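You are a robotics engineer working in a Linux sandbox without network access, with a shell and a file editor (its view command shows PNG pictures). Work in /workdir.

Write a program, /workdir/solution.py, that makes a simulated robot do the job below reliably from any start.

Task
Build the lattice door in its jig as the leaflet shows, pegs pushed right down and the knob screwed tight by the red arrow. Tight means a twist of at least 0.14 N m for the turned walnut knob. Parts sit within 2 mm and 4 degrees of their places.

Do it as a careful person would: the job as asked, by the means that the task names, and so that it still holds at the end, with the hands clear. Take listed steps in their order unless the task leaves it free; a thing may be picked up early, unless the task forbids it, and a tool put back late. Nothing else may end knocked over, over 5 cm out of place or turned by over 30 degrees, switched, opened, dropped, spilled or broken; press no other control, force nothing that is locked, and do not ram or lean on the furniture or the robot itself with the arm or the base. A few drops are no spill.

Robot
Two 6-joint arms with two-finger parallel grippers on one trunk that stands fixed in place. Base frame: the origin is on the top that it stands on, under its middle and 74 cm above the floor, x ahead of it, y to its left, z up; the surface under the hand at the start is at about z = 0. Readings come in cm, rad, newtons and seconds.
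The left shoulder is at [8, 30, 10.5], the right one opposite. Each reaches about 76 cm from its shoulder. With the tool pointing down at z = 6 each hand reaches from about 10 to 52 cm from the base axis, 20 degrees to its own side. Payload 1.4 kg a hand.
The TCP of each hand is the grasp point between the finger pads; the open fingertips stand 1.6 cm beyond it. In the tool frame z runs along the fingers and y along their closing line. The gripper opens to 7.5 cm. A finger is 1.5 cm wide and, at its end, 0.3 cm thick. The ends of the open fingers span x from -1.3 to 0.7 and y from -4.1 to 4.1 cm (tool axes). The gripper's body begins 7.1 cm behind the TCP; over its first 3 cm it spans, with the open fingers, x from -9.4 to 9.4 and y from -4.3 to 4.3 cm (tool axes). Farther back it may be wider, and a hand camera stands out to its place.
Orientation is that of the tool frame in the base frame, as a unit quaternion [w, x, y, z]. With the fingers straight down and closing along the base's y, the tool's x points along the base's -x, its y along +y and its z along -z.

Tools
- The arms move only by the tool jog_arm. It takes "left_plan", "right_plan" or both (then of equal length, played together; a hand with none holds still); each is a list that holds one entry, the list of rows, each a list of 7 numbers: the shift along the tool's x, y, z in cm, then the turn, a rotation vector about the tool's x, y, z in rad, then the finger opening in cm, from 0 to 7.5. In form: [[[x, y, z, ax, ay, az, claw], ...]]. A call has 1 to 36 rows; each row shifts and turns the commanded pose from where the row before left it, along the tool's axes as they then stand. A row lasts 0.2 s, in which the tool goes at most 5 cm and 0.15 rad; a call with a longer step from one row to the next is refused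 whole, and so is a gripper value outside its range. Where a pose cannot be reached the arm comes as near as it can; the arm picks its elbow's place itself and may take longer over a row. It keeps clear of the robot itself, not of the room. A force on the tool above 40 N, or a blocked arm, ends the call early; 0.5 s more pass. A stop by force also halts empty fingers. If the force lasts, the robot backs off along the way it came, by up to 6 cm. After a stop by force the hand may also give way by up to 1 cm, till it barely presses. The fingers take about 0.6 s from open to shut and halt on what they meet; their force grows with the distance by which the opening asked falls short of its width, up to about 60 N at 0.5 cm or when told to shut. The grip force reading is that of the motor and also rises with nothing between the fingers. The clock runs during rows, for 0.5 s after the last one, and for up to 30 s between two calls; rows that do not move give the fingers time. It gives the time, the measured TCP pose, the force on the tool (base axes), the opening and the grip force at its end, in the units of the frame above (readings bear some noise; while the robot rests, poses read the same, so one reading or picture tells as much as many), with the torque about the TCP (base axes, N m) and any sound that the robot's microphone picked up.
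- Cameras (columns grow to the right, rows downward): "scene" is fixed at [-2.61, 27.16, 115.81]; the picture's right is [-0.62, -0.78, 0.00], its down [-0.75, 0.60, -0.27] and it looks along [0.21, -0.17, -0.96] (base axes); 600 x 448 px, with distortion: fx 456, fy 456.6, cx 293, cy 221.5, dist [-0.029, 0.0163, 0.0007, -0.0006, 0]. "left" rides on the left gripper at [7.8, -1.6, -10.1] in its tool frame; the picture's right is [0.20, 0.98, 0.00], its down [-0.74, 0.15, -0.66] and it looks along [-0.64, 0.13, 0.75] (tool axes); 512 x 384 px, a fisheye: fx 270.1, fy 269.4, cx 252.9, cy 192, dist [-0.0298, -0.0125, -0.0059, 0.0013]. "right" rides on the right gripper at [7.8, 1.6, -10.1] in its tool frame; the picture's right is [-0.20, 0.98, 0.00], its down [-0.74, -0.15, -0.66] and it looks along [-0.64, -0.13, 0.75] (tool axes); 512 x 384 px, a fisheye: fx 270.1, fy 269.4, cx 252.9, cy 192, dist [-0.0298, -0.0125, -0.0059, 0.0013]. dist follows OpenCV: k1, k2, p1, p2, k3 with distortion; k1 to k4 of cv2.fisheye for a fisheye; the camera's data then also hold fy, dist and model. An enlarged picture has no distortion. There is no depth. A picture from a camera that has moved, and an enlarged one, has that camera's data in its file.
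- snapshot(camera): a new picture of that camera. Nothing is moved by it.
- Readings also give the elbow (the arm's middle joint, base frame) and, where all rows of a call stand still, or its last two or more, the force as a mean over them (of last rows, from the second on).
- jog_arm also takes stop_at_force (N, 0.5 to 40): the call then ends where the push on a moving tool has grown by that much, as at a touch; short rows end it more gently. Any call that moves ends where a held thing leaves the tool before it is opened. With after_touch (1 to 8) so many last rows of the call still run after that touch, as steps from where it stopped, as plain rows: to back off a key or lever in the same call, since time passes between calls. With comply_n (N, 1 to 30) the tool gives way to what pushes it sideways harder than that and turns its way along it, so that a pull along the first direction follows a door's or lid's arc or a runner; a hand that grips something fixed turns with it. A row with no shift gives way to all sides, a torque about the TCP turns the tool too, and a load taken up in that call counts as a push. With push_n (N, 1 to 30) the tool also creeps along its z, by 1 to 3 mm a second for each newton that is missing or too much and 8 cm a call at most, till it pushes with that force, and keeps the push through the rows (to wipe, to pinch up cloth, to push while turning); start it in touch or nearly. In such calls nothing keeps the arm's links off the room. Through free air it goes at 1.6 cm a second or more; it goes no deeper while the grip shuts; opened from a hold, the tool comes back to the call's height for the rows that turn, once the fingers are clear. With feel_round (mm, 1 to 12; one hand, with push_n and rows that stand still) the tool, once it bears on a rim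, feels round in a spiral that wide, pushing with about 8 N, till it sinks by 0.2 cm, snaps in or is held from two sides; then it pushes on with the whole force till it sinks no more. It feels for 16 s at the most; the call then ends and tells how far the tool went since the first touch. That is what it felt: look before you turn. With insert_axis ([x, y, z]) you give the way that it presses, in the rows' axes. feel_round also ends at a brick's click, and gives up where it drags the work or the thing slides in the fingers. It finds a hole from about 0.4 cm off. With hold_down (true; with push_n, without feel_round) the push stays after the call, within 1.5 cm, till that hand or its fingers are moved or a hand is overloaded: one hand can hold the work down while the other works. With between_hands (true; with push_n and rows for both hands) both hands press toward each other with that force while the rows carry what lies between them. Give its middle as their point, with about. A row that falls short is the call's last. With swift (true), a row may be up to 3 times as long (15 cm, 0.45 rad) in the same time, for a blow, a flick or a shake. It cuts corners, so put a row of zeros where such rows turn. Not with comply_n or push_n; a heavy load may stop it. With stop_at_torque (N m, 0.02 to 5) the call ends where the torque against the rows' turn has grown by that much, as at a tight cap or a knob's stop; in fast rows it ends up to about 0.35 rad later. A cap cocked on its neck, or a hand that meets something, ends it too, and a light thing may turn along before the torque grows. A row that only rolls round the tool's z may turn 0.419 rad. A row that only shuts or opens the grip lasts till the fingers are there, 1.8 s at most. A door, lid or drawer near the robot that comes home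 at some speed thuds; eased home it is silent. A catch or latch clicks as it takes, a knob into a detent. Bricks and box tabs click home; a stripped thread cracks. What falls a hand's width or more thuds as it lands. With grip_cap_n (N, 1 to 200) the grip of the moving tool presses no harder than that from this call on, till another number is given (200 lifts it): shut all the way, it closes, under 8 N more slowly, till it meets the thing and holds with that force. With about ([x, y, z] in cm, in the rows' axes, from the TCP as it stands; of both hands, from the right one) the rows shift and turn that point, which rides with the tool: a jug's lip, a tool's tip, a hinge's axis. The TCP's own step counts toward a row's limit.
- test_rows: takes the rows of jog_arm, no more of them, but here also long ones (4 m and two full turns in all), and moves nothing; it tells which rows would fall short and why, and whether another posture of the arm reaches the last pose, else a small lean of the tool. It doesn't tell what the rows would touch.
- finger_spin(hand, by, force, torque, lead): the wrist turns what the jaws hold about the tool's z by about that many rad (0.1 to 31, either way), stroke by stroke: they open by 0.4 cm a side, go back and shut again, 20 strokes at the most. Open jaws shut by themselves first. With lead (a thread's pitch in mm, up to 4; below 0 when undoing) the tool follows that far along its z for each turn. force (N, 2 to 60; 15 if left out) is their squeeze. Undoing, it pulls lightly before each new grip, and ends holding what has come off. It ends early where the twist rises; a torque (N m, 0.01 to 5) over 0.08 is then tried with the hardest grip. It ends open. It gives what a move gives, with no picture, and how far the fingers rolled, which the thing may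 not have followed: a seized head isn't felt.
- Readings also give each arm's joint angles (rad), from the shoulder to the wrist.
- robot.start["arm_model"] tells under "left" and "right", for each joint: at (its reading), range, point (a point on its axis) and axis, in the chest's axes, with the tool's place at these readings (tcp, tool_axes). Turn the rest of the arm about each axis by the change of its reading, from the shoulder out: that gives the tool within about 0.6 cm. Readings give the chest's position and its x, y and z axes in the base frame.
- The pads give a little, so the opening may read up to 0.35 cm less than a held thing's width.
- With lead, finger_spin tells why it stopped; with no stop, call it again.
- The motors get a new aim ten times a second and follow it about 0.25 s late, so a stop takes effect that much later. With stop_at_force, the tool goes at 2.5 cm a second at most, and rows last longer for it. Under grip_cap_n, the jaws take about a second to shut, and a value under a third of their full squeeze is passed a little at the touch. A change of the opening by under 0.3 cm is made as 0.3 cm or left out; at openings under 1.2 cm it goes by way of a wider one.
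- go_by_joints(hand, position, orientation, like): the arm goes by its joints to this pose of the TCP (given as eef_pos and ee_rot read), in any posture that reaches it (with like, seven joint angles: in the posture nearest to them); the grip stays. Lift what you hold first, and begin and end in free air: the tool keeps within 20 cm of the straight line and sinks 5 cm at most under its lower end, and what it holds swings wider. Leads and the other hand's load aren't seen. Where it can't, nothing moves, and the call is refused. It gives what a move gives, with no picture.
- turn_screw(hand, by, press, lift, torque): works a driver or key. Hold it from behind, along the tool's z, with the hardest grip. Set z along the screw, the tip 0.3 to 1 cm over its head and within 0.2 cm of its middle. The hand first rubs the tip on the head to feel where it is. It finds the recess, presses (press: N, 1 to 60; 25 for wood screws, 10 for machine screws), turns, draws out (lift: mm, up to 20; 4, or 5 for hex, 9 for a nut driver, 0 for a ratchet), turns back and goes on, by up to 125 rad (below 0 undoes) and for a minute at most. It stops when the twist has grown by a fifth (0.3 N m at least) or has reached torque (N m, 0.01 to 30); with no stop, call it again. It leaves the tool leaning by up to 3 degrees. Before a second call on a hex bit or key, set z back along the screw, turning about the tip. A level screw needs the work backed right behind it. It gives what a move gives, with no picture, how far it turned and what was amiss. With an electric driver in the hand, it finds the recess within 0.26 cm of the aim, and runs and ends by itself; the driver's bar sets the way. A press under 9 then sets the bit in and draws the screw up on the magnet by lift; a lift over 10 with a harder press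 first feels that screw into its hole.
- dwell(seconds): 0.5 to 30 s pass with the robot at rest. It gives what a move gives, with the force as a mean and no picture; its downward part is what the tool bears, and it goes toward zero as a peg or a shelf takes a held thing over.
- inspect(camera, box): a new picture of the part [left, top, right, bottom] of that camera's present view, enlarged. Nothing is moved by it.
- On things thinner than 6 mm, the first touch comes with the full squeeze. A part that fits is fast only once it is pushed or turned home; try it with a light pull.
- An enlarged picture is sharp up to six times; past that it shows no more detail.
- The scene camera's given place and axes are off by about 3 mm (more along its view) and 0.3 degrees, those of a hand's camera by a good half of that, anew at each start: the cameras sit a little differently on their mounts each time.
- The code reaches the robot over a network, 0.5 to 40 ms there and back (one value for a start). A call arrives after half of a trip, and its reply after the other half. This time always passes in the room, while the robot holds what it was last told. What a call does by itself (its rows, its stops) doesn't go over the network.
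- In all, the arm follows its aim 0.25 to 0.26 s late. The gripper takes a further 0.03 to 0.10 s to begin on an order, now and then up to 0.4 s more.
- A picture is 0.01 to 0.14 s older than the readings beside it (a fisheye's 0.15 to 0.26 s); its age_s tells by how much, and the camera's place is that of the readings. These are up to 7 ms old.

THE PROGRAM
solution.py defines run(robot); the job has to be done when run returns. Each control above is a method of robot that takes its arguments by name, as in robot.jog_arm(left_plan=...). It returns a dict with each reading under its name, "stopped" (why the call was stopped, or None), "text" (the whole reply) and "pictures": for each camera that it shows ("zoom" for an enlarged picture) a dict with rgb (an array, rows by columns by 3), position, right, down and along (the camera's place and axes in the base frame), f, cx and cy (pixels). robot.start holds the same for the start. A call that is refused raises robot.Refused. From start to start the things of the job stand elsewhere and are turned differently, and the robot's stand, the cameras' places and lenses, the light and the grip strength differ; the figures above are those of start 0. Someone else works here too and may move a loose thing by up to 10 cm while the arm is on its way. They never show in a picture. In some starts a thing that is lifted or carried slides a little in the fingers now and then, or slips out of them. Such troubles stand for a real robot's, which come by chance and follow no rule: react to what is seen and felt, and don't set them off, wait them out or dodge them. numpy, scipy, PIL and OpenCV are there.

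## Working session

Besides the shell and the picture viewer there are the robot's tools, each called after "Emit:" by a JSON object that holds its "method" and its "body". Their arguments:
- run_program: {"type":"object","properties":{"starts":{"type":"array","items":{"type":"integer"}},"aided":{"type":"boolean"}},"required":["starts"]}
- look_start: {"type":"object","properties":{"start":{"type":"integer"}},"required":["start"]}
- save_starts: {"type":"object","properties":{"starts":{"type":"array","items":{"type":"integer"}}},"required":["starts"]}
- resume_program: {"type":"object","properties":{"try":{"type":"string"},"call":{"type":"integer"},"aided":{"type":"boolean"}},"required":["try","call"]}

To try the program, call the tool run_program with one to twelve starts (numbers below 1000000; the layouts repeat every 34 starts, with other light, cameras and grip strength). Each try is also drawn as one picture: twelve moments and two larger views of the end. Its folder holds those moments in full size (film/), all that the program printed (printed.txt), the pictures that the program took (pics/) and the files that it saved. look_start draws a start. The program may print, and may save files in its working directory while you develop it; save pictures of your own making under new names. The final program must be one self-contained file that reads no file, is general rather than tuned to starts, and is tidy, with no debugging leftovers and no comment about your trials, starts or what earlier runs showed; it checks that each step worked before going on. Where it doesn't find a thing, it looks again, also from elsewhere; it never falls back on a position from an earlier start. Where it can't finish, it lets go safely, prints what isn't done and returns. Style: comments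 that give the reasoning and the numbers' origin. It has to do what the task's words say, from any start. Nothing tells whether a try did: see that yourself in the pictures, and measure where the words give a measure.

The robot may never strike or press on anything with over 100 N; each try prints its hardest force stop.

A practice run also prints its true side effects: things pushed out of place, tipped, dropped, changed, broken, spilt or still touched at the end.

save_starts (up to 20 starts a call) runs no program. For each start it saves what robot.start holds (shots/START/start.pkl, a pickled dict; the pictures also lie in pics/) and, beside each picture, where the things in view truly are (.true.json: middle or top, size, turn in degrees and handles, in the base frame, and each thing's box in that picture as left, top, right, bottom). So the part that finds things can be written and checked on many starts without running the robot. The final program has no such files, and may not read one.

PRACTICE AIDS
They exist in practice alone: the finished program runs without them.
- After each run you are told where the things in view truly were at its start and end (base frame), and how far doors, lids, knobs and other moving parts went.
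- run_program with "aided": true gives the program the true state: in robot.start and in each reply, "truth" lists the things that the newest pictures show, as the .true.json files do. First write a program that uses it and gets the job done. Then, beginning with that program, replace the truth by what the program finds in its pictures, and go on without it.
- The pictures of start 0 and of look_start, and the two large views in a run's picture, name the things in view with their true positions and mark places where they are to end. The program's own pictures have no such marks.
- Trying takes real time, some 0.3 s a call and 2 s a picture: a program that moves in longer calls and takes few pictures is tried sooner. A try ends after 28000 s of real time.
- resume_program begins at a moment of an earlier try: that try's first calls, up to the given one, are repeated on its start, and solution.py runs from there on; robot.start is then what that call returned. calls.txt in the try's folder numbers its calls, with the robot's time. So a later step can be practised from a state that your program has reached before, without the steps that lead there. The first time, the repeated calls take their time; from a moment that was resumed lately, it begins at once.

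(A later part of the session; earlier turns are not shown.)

View /workdir/tmp/a.png

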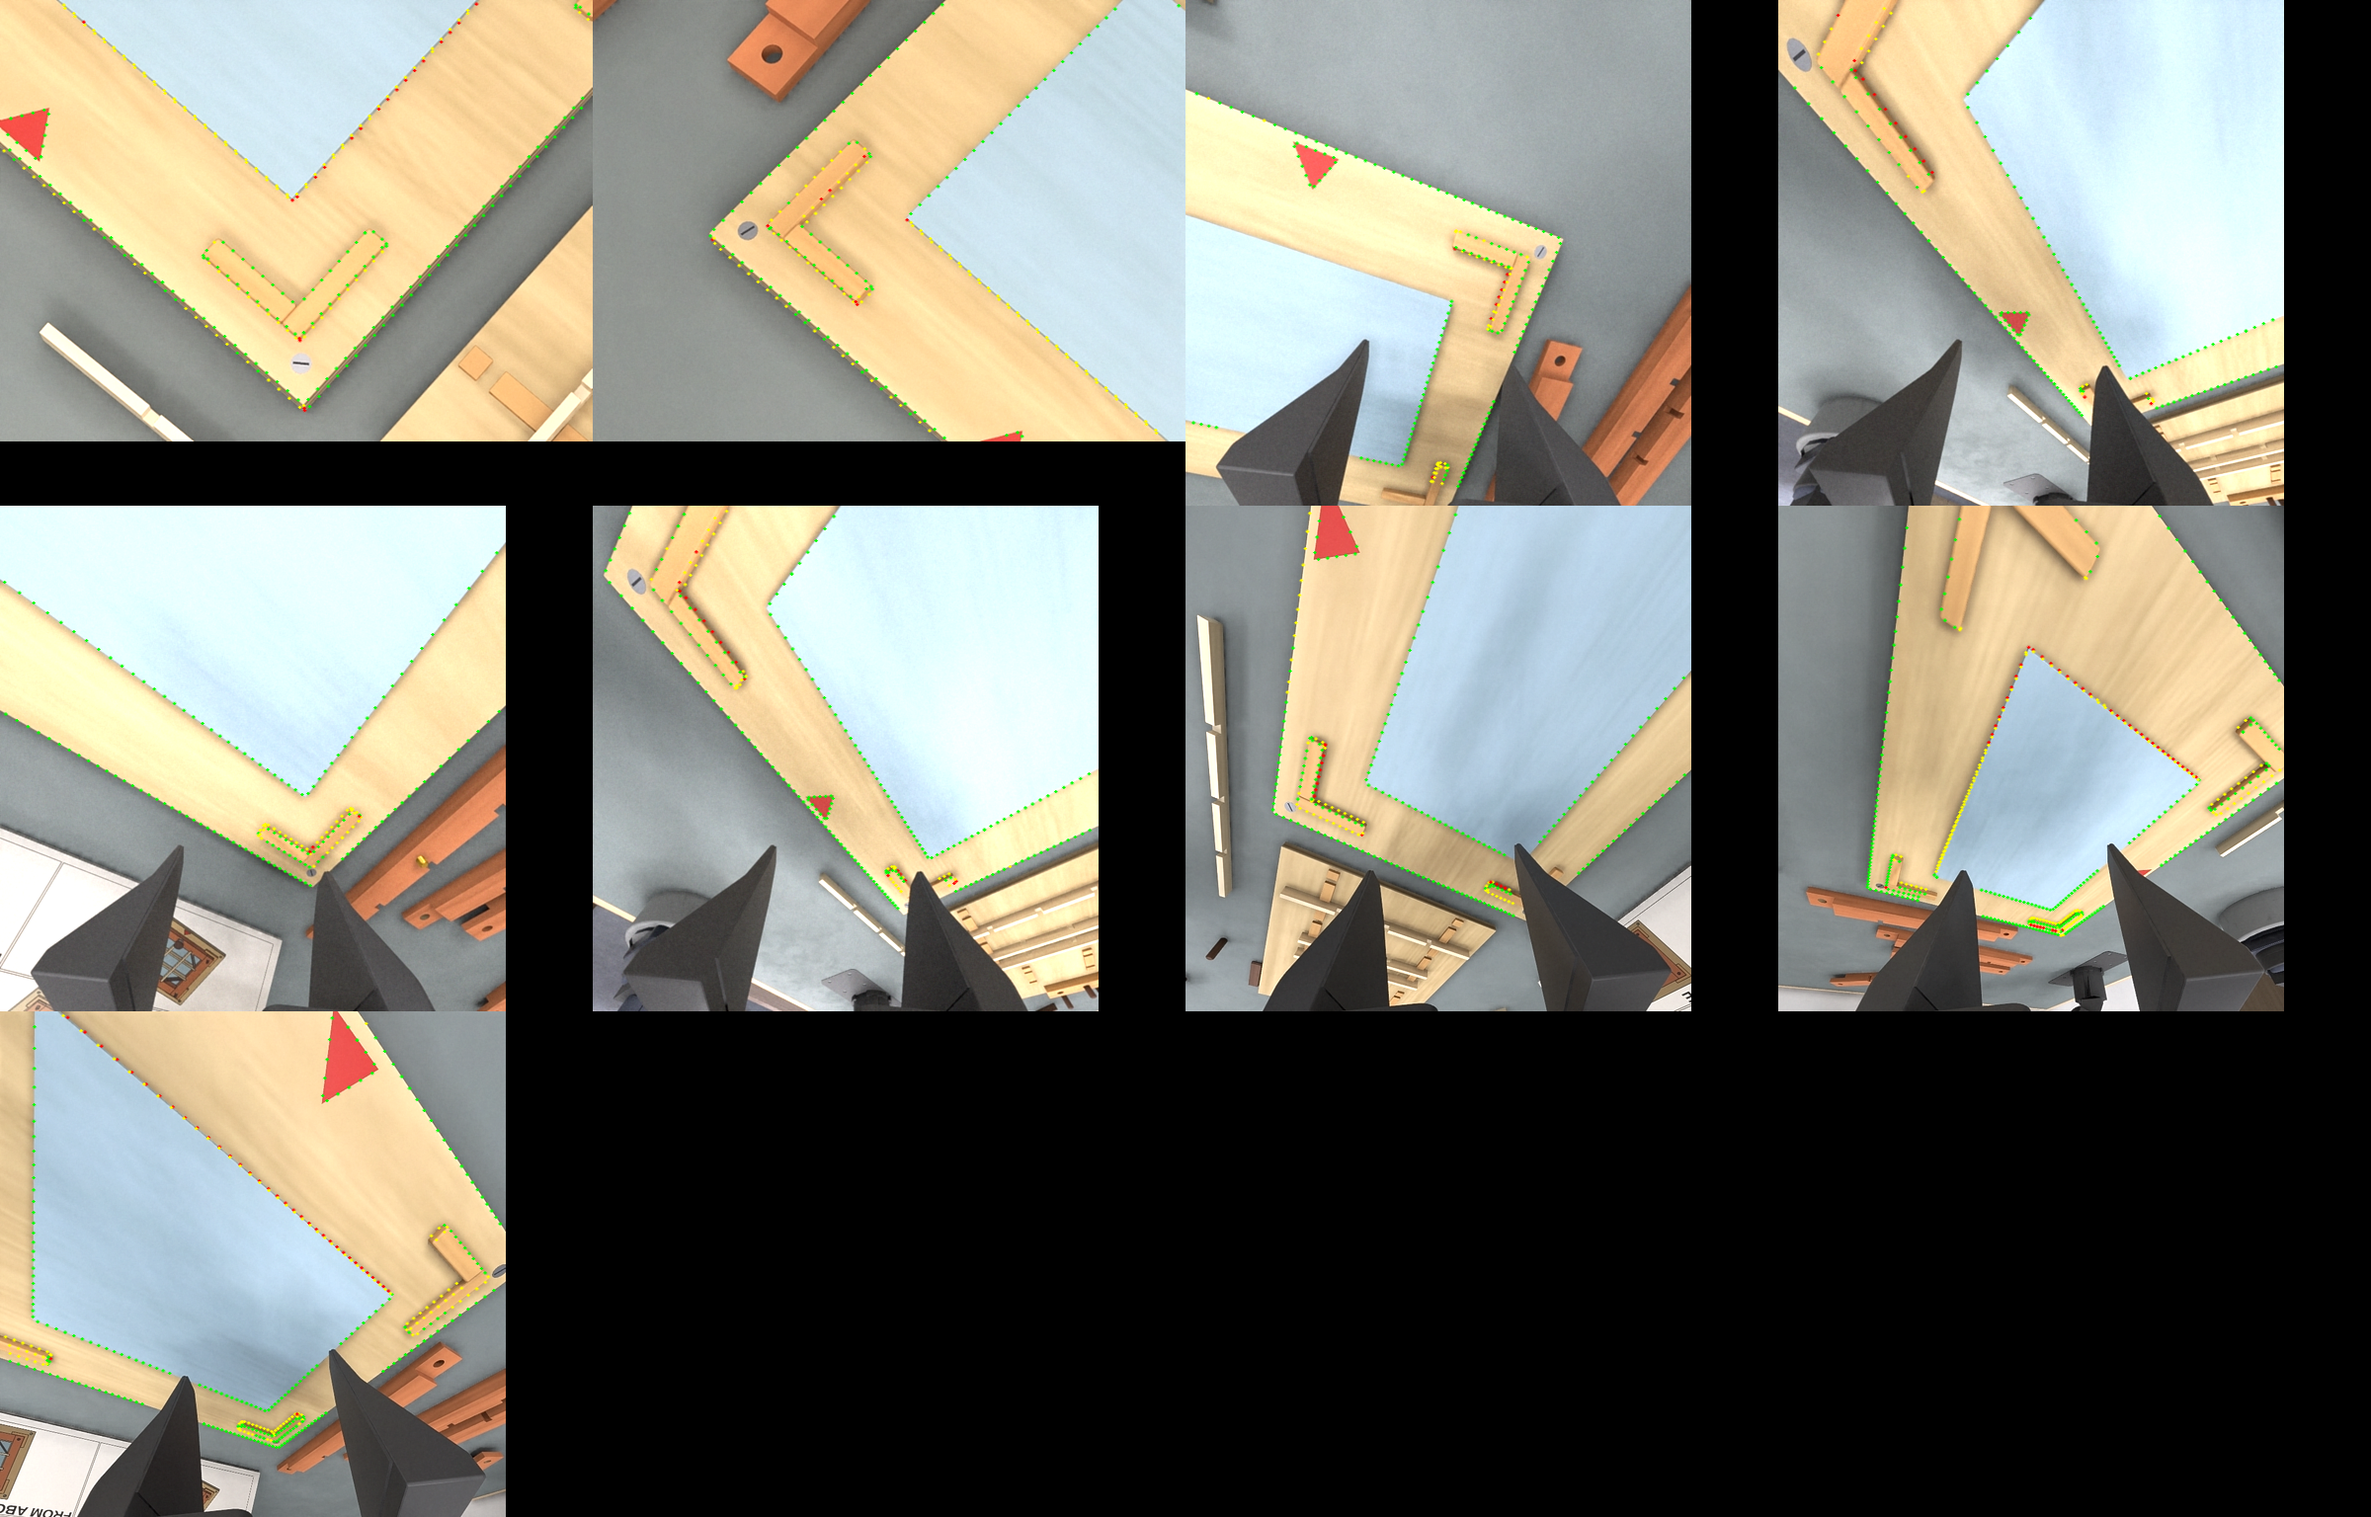

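```bash
cd /workdir && ls -la && ls parts src tmp runs
```

```text
total 52
drwxr-xr-x  9 agent agent 4096 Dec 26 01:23 .
drwxr-xr-x 22 root  root  4096 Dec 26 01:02 ..
-rw-r--r--  1 agent agent  664 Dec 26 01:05 mont.py
drwxr-xr-x  2 agent agent 4096 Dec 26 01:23 parts
drwxr-xr-x  2 agent agent 4096 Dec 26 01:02 pics
drwxr-xr-x  7 agent agent 4096 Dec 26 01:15 runs
drwxr-xr-x 36 agent agent 4096 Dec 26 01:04 shots
-rw-r--r--  1 agent agent 6291 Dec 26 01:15 solution.py
drwxr-xr-x  2 agent agent 4096 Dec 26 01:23 src
drwxr-xr-x  3 agent agent 4096 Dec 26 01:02 start0
drwxr-xr-x  2 agent agent 4096 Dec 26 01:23 tmp
parts:
00_head.py
10_shapes.py
20_vision.py

runs:
003_start19
004_start4
005_start4
006_start4
007_start6

src:
dv.py
e1.py
e2.py
e3.py
kin0.py
t1.py
xlib.py
xv.py

tmp:
a.png
b.png
c.png
cal.pkl
m0.png
m1.png
m2.png
```

```bash
cd /workdir && cat parts/00_head.py parts/10_shapes.py parts/20_vision.py
```

```text
"""Build the lattice door in its jig.

The arms' readings are degrees off and the joints of the door have about half a millimetre of play, so the
work is guided by sight: models of the jig and of the parts are fitted to the edges in enlarged pictures.
The jig tells where a hand truly is, the fit of a held part tells how it sits in the fingers, and the hand
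is moved till the part stands over its place. Lengths are in cm, angles in rad; a pose is a 4 x 4 matrix.
"""
import itertools
import math

import cv2
import numpy as np
from scipy.optimize import least_squares
from scipy.spatial import ConvexHull
from scipy.spatial.transform import Rotation

# ---------------------------------------------------------------------------------------------- geometry

X, Y, Z = np.eye(3)


def unit(v):
    return v / (np.linalg.norm(v, axis=-1, keepdims=True) + 1e-12)


def rot(vector):
    return cv2.Rodrigues(np.asarray(vector, float))[0]


def rotvec(matrix):
    return Rotation.from_matrix(matrix).as_rotvec()


def pose(place=(0, 0, 0), axes=None):
    result = np.eye(4)
    result[:3, 3] = place
    if axes is not None:
        result[:3, :3] = axes
    return result


def turned(vector):
    return pose(axes=rot(vector))


def inv(a):
    return pose(-a[:3, :3].T @ a[:3, 3], a[:3, :3].T)


def apply(a, points):
    return np.asarray(points, float) @ a[:3, :3].T + a[:3, 3]


def shifted(a, by):
    return pose(by) @ a


def twist(six):
    """A small motion, given as three shifts and three turns, as a pose."""
    return pose(six[:3], rot(six[3:]))


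def untwist(a):
    return np.concatenate([a[:3, 3], rotvec(a[:3, :3])])


def blend(a, b, share):
    """The pose that lies this share of the straight way from a to b."""
    axes = a[:3, :3] @ rot(share * rotvec(a[:3, :3].T @ b[:3, :3]))
    return pose(a[:3, 3] + share * (b[:3, 3] - a[:3, 3]), axes)


def gap(a, b):
    """The distance and the angle between two poses."""
    cosine = (np.sum(a[:3, :3] * b[:3, :3]) - 1) / 2
    return float(np.linalg.norm(a[:3, 3] - b[:3, 3])), math.acos(min(1.0, max(-1.0, cosine)))


def heading(vector):
    return math.atan2(vector[1], vector[0])


def wrap(angle):
    return (angle + math.pi) % (2 * math.pi) - math.pi


# ------------------------------------------------------------------------------------------------ shapes

MAT, BLACK, BLUE, PLY, BEECH, CHERRY, WALNUT, MAPLE, WHITE, OTHER = range(10)


class Block:
    """A convex piece of one material: its corners, its faces' planes and its edges."""

    def __init__(self, corners, material):
        hull = ConvexHull(corners)
        self.corners, self.material = hull.points[hull.vertices], material
        self.planes = hull.equations[np.unique(np.round(hull.equations, 5) + 0.0, axis=0, return_index=True)[1]]
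        self.edges = []
        for i, (triangle, beside) in enumerate(zip(hull.simplices, hull.neighbors)):
            for k, j in enumerate(beside):
                one, other = hull.equations[i, :3], hull.equations[j, :3]
                if j > i and one @ other < 0.99999:
                    self.edges.append((*hull.points[np.delete(triangle, k)], one, other))

    def depth(self, points):
        """How far points lie inside (negative outside)."""
        return -(points @ self.planes[:, :3].T + self.planes[:, 3]).max(axis=-1)


def box(xs, ys, zs, material):
    return Block(list(itertools.product(xs, ys, zs)), material)


def lathe(profile, material, at=(0, 0)):
    """A round piece about an upright axis, from (radius, height) pairs."""
    angles = np.arange(24) * math.pi / 12
    return Block([(at[0] + r * math.cos(a), at[1] + r * math.sin(a), z) for r, z in profile for a in angles], material)


def ring(x, y, z, radius):
    angles = np.arange(13) * math.pi / 6
    radius *= 1.025  # the middles of the twelve chords then lie on the circle
    return [(x + radius * math.cos(a), y + radius * math.sin(a), z) for a in angles]


class Shape:
    """A rigid union of blocks, with sample points along the edges that show and along marks on top faces."""

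    def __init__(self, blocks, marks=(), spacing=0.3):
        self.blocks = blocks
        corners = np.vstack([b.corners for b in blocks])
        self.low, self.high = corners.min(axis=0), corners.max(axis=0)
        self.radius = np.linalg.norm(corners, axis=1).max()
        most = max(len(b.planes) for b in blocks)
        self.planes = np.array([np.resize(b.planes, (most, 4)) for b in blocks])
        lines = [(*edge, b.material) for b in blocks for edge in b.edges]
        lines += [(np.array(a), np.array(b), Z, Z, OTHER) for mark in marks for a, b in zip(mark, mark[1:])]
        rows = []
        for a, b, one, other, material in lines:
            length = np.linalg.norm(b - a)
            count = max(math.ceil(length / spacing), 2 if length > 0.35 else 1)
            for share in (np.arange(count) + 0.5) / count:
                rows.append([*(a + share * (b - a)), *(b - a) / count, *one, *other, material])
        rows = np.array(rows)
        points, one, other = rows[:, :3], rows[:, 6:9], rows[:, 9:12]
        # An edge that lies within the union, or on a face that runs on into the next block, does not show.
        covered = [self.depth(points + 0.01 * (a - 0.5 * b)) > 0 for a, b in ((one, other), (other, one))]
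        hollow = self.depth(points + 0.01 * (one + other)) > 0
        mark = rows[:, 12] == OTHER
        keep = mark | ~(covered[0] | covered[1]) | (hollow & (covered[0] != covered[1]))
        self.rows, self.hollow = rows[keep], (hollow | mark)[keep]
        self.hollow_face = np.where(covered[0][:, None], other, one)[keep]
        self.smooth = (np.sum(one * other, axis=1) > 0.85)[keep] & ~self.hollow

    def depth(self, points):
        return -(points @ self.planes[..., :3].transpose(0, 2, 1) + self.planes[:, None, :, 3]).max(axis=2).min(axis=0)

    def hides(self, eye, points, margin):
        """Which points (in the shape's frame) lie behind the shape, grown by a margin, as seen from eye."""
        rays = points - eye
        with np.errstate(divide="ignore", invalid="ignore"):
            a, b = (self.low - margin - eye) / rays, (self.high + margin - eye) / rays
            hidden = np.maximum(np.minimum(a, b).max(axis=1), 0) < np.minimum(np.maximum(a, b).min(axis=1), 1)
            if hidden.any():
                slope = self.planes[..., :3] @ rays[hidden].T
                cross = (margin - self.planes[..., 3] - self.planes[..., :3] @ eye)[..., None] / slope
                enter, leave = np.where(slope < 0, cross, 0).max(axis=1), np.where(slope >= 0, cross, 1).min(axis=1)
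                hidden[hidden] = (np.maximum(enter, 0) < np.minimum(leave, 1)).any(axis=0)
        return hidden


# ------------------------------------------------------------------------------------------------ vision

# Materials as log(R/G), log(G/B) with their scatter, and the range of log(G) about that of lit plywood.
# Adding 14 to the 8-bit values undoes the toe of the sRGB curve, so that shade leaves these ratios alone.
COLOURS = np.array([
    (-0.060, 0.015, 0.030, -1.40, -0.10),  # mat
    (0.010, 0.010, 0.030, -2.50, -0.80),  # black
    (-0.125, -0.065, 0.030, -0.70, 0.40),  # blue
    (0.145, 0.335, 0.040, -0.90, 0.35),  # plywood
    (0.250, 0.430, 0.050, -1.10, 0.30),  # beech
    (0.460, 0.370, 0.065, -1.40, -0.10),  # cherry
    (0.230, 0.140, 0.055, -2.00, -0.65),  # walnut
    (0.070, 0.170, 0.040, -0.60, 0.60),  # maple
    (0.015, 0.025, 0.030, -0.45, 0.80),  # white
], np.float32)


def chroma(rgb):
    return np.log(rgb + np.float32(14)) @ np.array([[1, 0, 0], [-1, 1, 1], [0, -1, 0]], np.float32)


class Palette:
    """Tells materials apart for one camera, whose cast and gain are taken from the jig's plywood and panel."""

    def __init__(self):
        self.offset, self.gain, self.doubt = np.array([0, 0, math.log(150)], np.float32), 1.0, 2.0

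    def learn(self, plywood, panel):
        plywood, panel = chroma(plywood), chroma(panel)
        span = COLOURS[PLY, :2] - COLOURS[BLUE, :2]
        self.gain = float((plywood - panel)[:2] @ span / (span @ span))
        middle = (plywood + panel)[:2] / 2 - self.gain * (COLOURS[PLY, :2] + COLOURS[BLUE, :2]) / 2
        self.offset, self.doubt = np.array([*middle, plywood[2]], np.float32), 1.0

    def shares(self, rgb):
        """The likelihood of each material, along a new last axis."""
        c = (chroma(rgb) - self.offset)[..., None]
        hue = (c[..., 0, :] / self.gain - COLOURS[:, 0]) ** 2 + (c[..., 1, :] / self.gain - COLOURS[:, 1]) ** 2
        light = np.maximum(np.maximum(COLOURS[:, 3] - c[..., 2, :], c[..., 2, :] - COLOURS[:, 4]), 0)
        misfit = (hue / COLOURS[:, 2] ** 2 + (light / 0.12) ** 2) / self.doubt ** 2
        weight = (1 + misfit / 8) ** -5
        weight = np.concatenate([weight, np.full_like(weight[..., :1], 0.002)], axis=-1)
        return weight / weight.sum(axis=-1, keepdims=True)


class View:
    """A picture without distortion, the pose of its camera, and the bodies of the robot that block it."""

    def __init__(self, picture, camera, palette, blockers=()):
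        self.rgb, self.f = picture["rgb"], picture["f"]
        self.centre = np.array([picture["cx"], picture["cy"]])
        self.camera, self.palette, self.blockers = camera, palette, list(blockers)
        self.size = np.array(self.rgb.shape[1::-1])

    def project(self, points):
        local = apply(inv(self.camera), points)
        return self.centre + self.f * local[..., :2] / np.maximum(local[..., 2:], 0.1)

    def inside(self, pixels, border=2):
        return np.all((pixels >= border) & (pixels <= self.size - 1 - border), axis=-1)

    def rays(self, pixels):
        flat = (np.asarray(pixels, float) - self.centre) / self.f
        return unit(flat @ self.camera[:3, :2].T + self.camera[:3, 2])

    def on_level(self, pixels, height):
        rays = self.rays(pixels)
        return self.camera[:3, 3] + rays * ((height - self.camera[2, 3]) / np.minimum(rays[..., 2:], -0.02))

    def hidden(self, points, bodies=()):
        """Which points are behind one of the bodies, each a (shape, pose, margin), or behind the robot."""
        hidden = np.zeros(len(points), bool)
        for shape, where, margin in itertools.chain(bodies, self.blockers):
            back = inv(where)
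            hidden |= shape.hides(apply(back, self.camera[:3, 3]), apply(back, points), margin)
        return hidden

    def colours(self, pixels, blur=0.0):
        image = cv2.GaussianBlur(self.rgb, (0, 0), blur) if blur else self.rgb
        grid = np.ascontiguousarray(pixels, np.float32)
        return cv2.remap(image.astype(np.float32), grid, None, cv2.INTER_LINEAR, borderMode=cv2.BORDER_REPLICATE)


class Trace:
    """The edge samples of some bodies that show in one view, and how they slide across themselves in the
    picture when all the bodies move by a small twist in a given frame."""

    def __init__(self, view, bodies, frame, others):
        eye, found = view.camera[:3, 3], []
        for number, (shape, where) in enumerate(bodies):
            rows = shape.rows
            sight = unit(apply(inv(where), eye) - rows[:, :3])
            one, other = np.sum(rows[:, 6:9] * sight, axis=1), np.sum(rows[:, 9:12] * sight, axis=1)
            outline = ((one > 0) != (other > 0)) & ~shape.hollow
            # A crease beside a face that is seen almost edge-on merges with the outline next to it.
            crease = np.where(shape.hollow, np.sum(shape.hollow_face * sight, axis=1), np.minimum(one, other)) > 0.08
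            shows = outline | (crease & ~shape.smooth)
            rows, axes = rows[shows], where[:3, :3].T
            found.append(np.column_stack([apply(where, rows[:, :3]), rows[:, 3:6] @ axes,
                                          (rows[:, 6:9] + rows[:, 9:12]) @ axes, rows[:, 12], outline[shows],
                                          np.full(len(rows), number), np.flatnonzero(shows)]))
        found = np.vstack(found)
        found = found[view.inside(view.project(found[:, :3]), 3)]
        found = found[~view.hidden(found[:, :3], [(shape, where, -0.01) for shape, where in bodies] + list(others))]
        self.view, self.points, self.pixels = view, found[:, :3], view.project(found[:, :3])
        self.material, self.body, self.row = (found[:, k].astype(int) for k in (9, 11, 12))
        self.outline = found[:, 10] > 0
        along = (view.project(self.points + 0.01 * found[:, 3:6]) - self.pixels) * 100
        self.length = np.linalg.norm(along, axis=1)
        self.weight = np.minimum(self.length / 4, 1)  # samples less than 4 px apart tell the same thing
        self.along = unit(along)
        across = self.along[:, ::-1] * [1, -1]
        local = apply(inv(view.camera), self.points)
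        push = np.column_stack([across, -np.sum(across * local[:, :2], axis=1) / local[:, 2]]) * view.f / local[:, 2:]
        push = push @ view.camera[:3, :3].T
        outward = np.where(np.sum(push * found[:, 6:9], axis=1) < 0, -1.0, 1.0)[:, None]
        self.across, push = across * outward, push * outward @ frame[:3, :3]
        self.slide = np.hstack([push, np.cross(apply(inv(frame), self.points), push)])

    def read(self, stride, reach):
        """Along each sample's normal, from -reach to reach strides: the size of the colour step, and a
        response from 0 to 1 that tells how much the place looks like this edge of this material."""
        steps = np.arange(-reach - 2, reach + 3) * stride
        sideways = self.along * np.clip(self.length / 4, 0.5, 1.5 * stride)[:, None]
        grid = self.pixels[:, None] + steps[:, None] * self.across[:, None]
        grid = np.vstack([grid - sideways[:, None], grid, grid + sideways[:, None]])
        colour = self.view.colours(grid, 0.5 * stride if stride > 1 else 0).reshape(3, -1, len(steps), 3).mean(axis=0)
        own = np.take_along_axis(self.view.palette.shares(colour), self.material[:, None, None], axis=2)[..., 0]
        within, beyond = own[:, :-4], own[:, 4:]
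        self.step = np.linalg.norm(colour[:, 3:-1] - colour[:, 1:-3], axis=2)
        contrast = self.step / (colour[:, 2:-2].mean(axis=2) + 30)
        edge = contrast ** 2 / (contrast ** 2 + 0.12 ** 2)
        crest = self.step / (cv2.dilate(self.step, np.ones((1, 3))) + 1e-6)
        edge *= crest ** 2
        fits = np.where(self.outline[:, None], within * (1 - 0.5 * beyond), 0.8 * np.minimum(within, beyond))
        fits[self.material == OTHER] = 0.7
        self.response = edge * (0.15 + 0.85 * fits)


class Fit:
    """The result of match: the motion found, its covariance, and how well the edges then agree."""

    def __init__(self, motion, covariance=None, score=0.0, support=0.0, traces=()):
        self.motion, self.covariance, self.score, self.support, self.traces = motion, covariance, score, support, traces


def search(slide, response, weight, mean, covariance, rng):
    """The twist that puts the most samples on edges: a cross-entropy search, then a sweep along each main
    axis, since the few samples that fix a long part along its length count little in the search."""
    count, width = response.shape
    start = np.arange(count) * width
    root = np.linalg.cholesky(covariance)
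    slide, weighted = (slide @ root).astype(np.float32), (response * weight[:, None]).astype(np.float32)
    centre = np.linalg.solve(root, mean)

    def merit(tries, table):
        index = np.clip(tries.astype(np.float32) @ slide.T + width / 2, 0, width - 1).astype(np.int32)
        return table.ravel()[index + start].sum(axis=1) - 0.15 * np.sum((tries - centre) ** 2, axis=1)

    best, spread = np.zeros(6), np.eye(6)
    for blur in (1.6, 1.3, 1.0, 0.8):
        table = cv2.GaussianBlur(weighted, (9, 1), blur) * blur
        tries = np.vstack([np.zeros(6), best, best + rng.standard_normal((300, 6)) @ spread.T])
        elite = tries[np.argsort(-merit(tries, table))[:20]]
        best = elite[0]
        spread = np.linalg.cholesky((elite - best).T @ (elite - best) / len(elite) + 1e-4 * np.eye(6))
    for axis in np.tile(np.linalg.eigh(slide.T @ slide)[1].T[::-1], (2, 1)):
        tries = best + np.linspace(-1, 1, 41)[:, None] ** 3 * 3 * axis
        best = tries[np.argmax(merit(tries, table))]
    return root @ best


def polish(traces, reach, mean, covariance, start):
    """Robust least squares on the nearest edge crests, found to a fraction of a pixel."""
    slide, step, response, weight = (np.concatenate([getattr(t, name) for t in traces])
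                                     for name in ("slide", "step", "response", "weight"))
    left, here, right = step[:, :-2], step[:, 1:-1], step[:, 2:]
    crests = np.arange(1 - reach, reach) + 0.5 * (left - right) / np.minimum(left - 2 * here + right, -1e-6)
    strength = np.where((here >= left) & (here > right), response[:, 1:-1], 0)
    prior, six, each = np.linalg.inv(covariance), start, np.arange(len(slide))
    for width in (1.5, 1.2, 0.9, 0.7, 0.6, 0.6):
        pull = strength * np.exp(-0.5 * ((crests - (slide @ six)[:, None]) / width) ** 2)
        nearest = pull.argmax(axis=1)
        trust = weight * pull[each, nearest] / 0.4 ** 2  # a good crest is true to about 0.4 px
        information = slide.T @ (trust[:, None] * slide) + prior
        six = np.linalg.solve(information, slide.T @ (trust * crests[each, nearest]) + prior @ mean)
    agreed = (strength * np.exp(-0.5 * (crests - (slide @ six)[:, None]) ** 2)).max(axis=1)
    split = np.cumsum([len(t.weight) for t in traces])[:-1]
    for trace, a, b in zip(traces, np.split(agreed, split), np.split(crests[each, nearest] - slide @ six, split)):
        trace.agreed, trace.miss = a, b
    return six, np.linalg.inv(information), float(agreed @ weight), float(weight.sum())


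def match(views, bodies, frame, doubt, others=()):
    """Find the common motion of the bodies, each a (shape, pose), that lays their edges on those in the
    views. doubt holds the standard deviations (or the covariance) of that motion's twist in the given frame."""
    prior = np.diag(np.square(doubt)) if np.ndim(doubt) == 1 else doubt
    rng, total, window, result = np.random.default_rng(0), np.eye(4), prior, Fit(np.eye(4))
    settled = 0
    for _ in range(7):
        motion = frame @ total @ inv(frame)
        moved = [(shape, motion @ where) for shape, where in bodies]
        traces = [t for t in (Trace(view, moved, frame @ total, others) for view in views) if len(t.weight)]
        if sum(len(t.weight) for t in traces) < 6:
            return Fit(np.eye(4))
        slide = np.vstack([t.slide for t in traces])
        scatter = np.percentile(np.sqrt(np.sum(slide @ window * slide, axis=1)), 85)
        stride, mean = max(1.0, scatter / 5), -untwist(total)
        reach = 4 if settled else int(np.clip(3 * scatter / stride + 2, 5, 15))
        for trace in traces:
            trace.read(stride, reach)
        six = np.zeros(6)
        if not settled:
            six = search(slide / stride, np.vstack([t.response for t in traces]),
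                         np.concatenate([t.weight for t in traces]), mean if window is prior else six, window, rng)
        if stride > 1:
            # What is left to search is about a stride across the edges, and no more than before along them.
            left = np.linalg.inv(slide.T @ slide / len(slide) / (0.9 * stride) ** 2 + np.linalg.inv(window))
            total, window = total @ twist(six), (left + left.T) / 2
            continue
        six, covariance, agreed, weight = polish(traces, reach, mean, prior, six)
        total = total @ twist(six)
        result = Fit(frame @ total @ inv(frame), covariance, agreed / weight, weight, traces)
        settled += 1
        if np.abs(slide @ six).max() < 1.0 or settled > 2:
            break
        window = 0.01 * window if scatter > 0.5 else window
    return result
```

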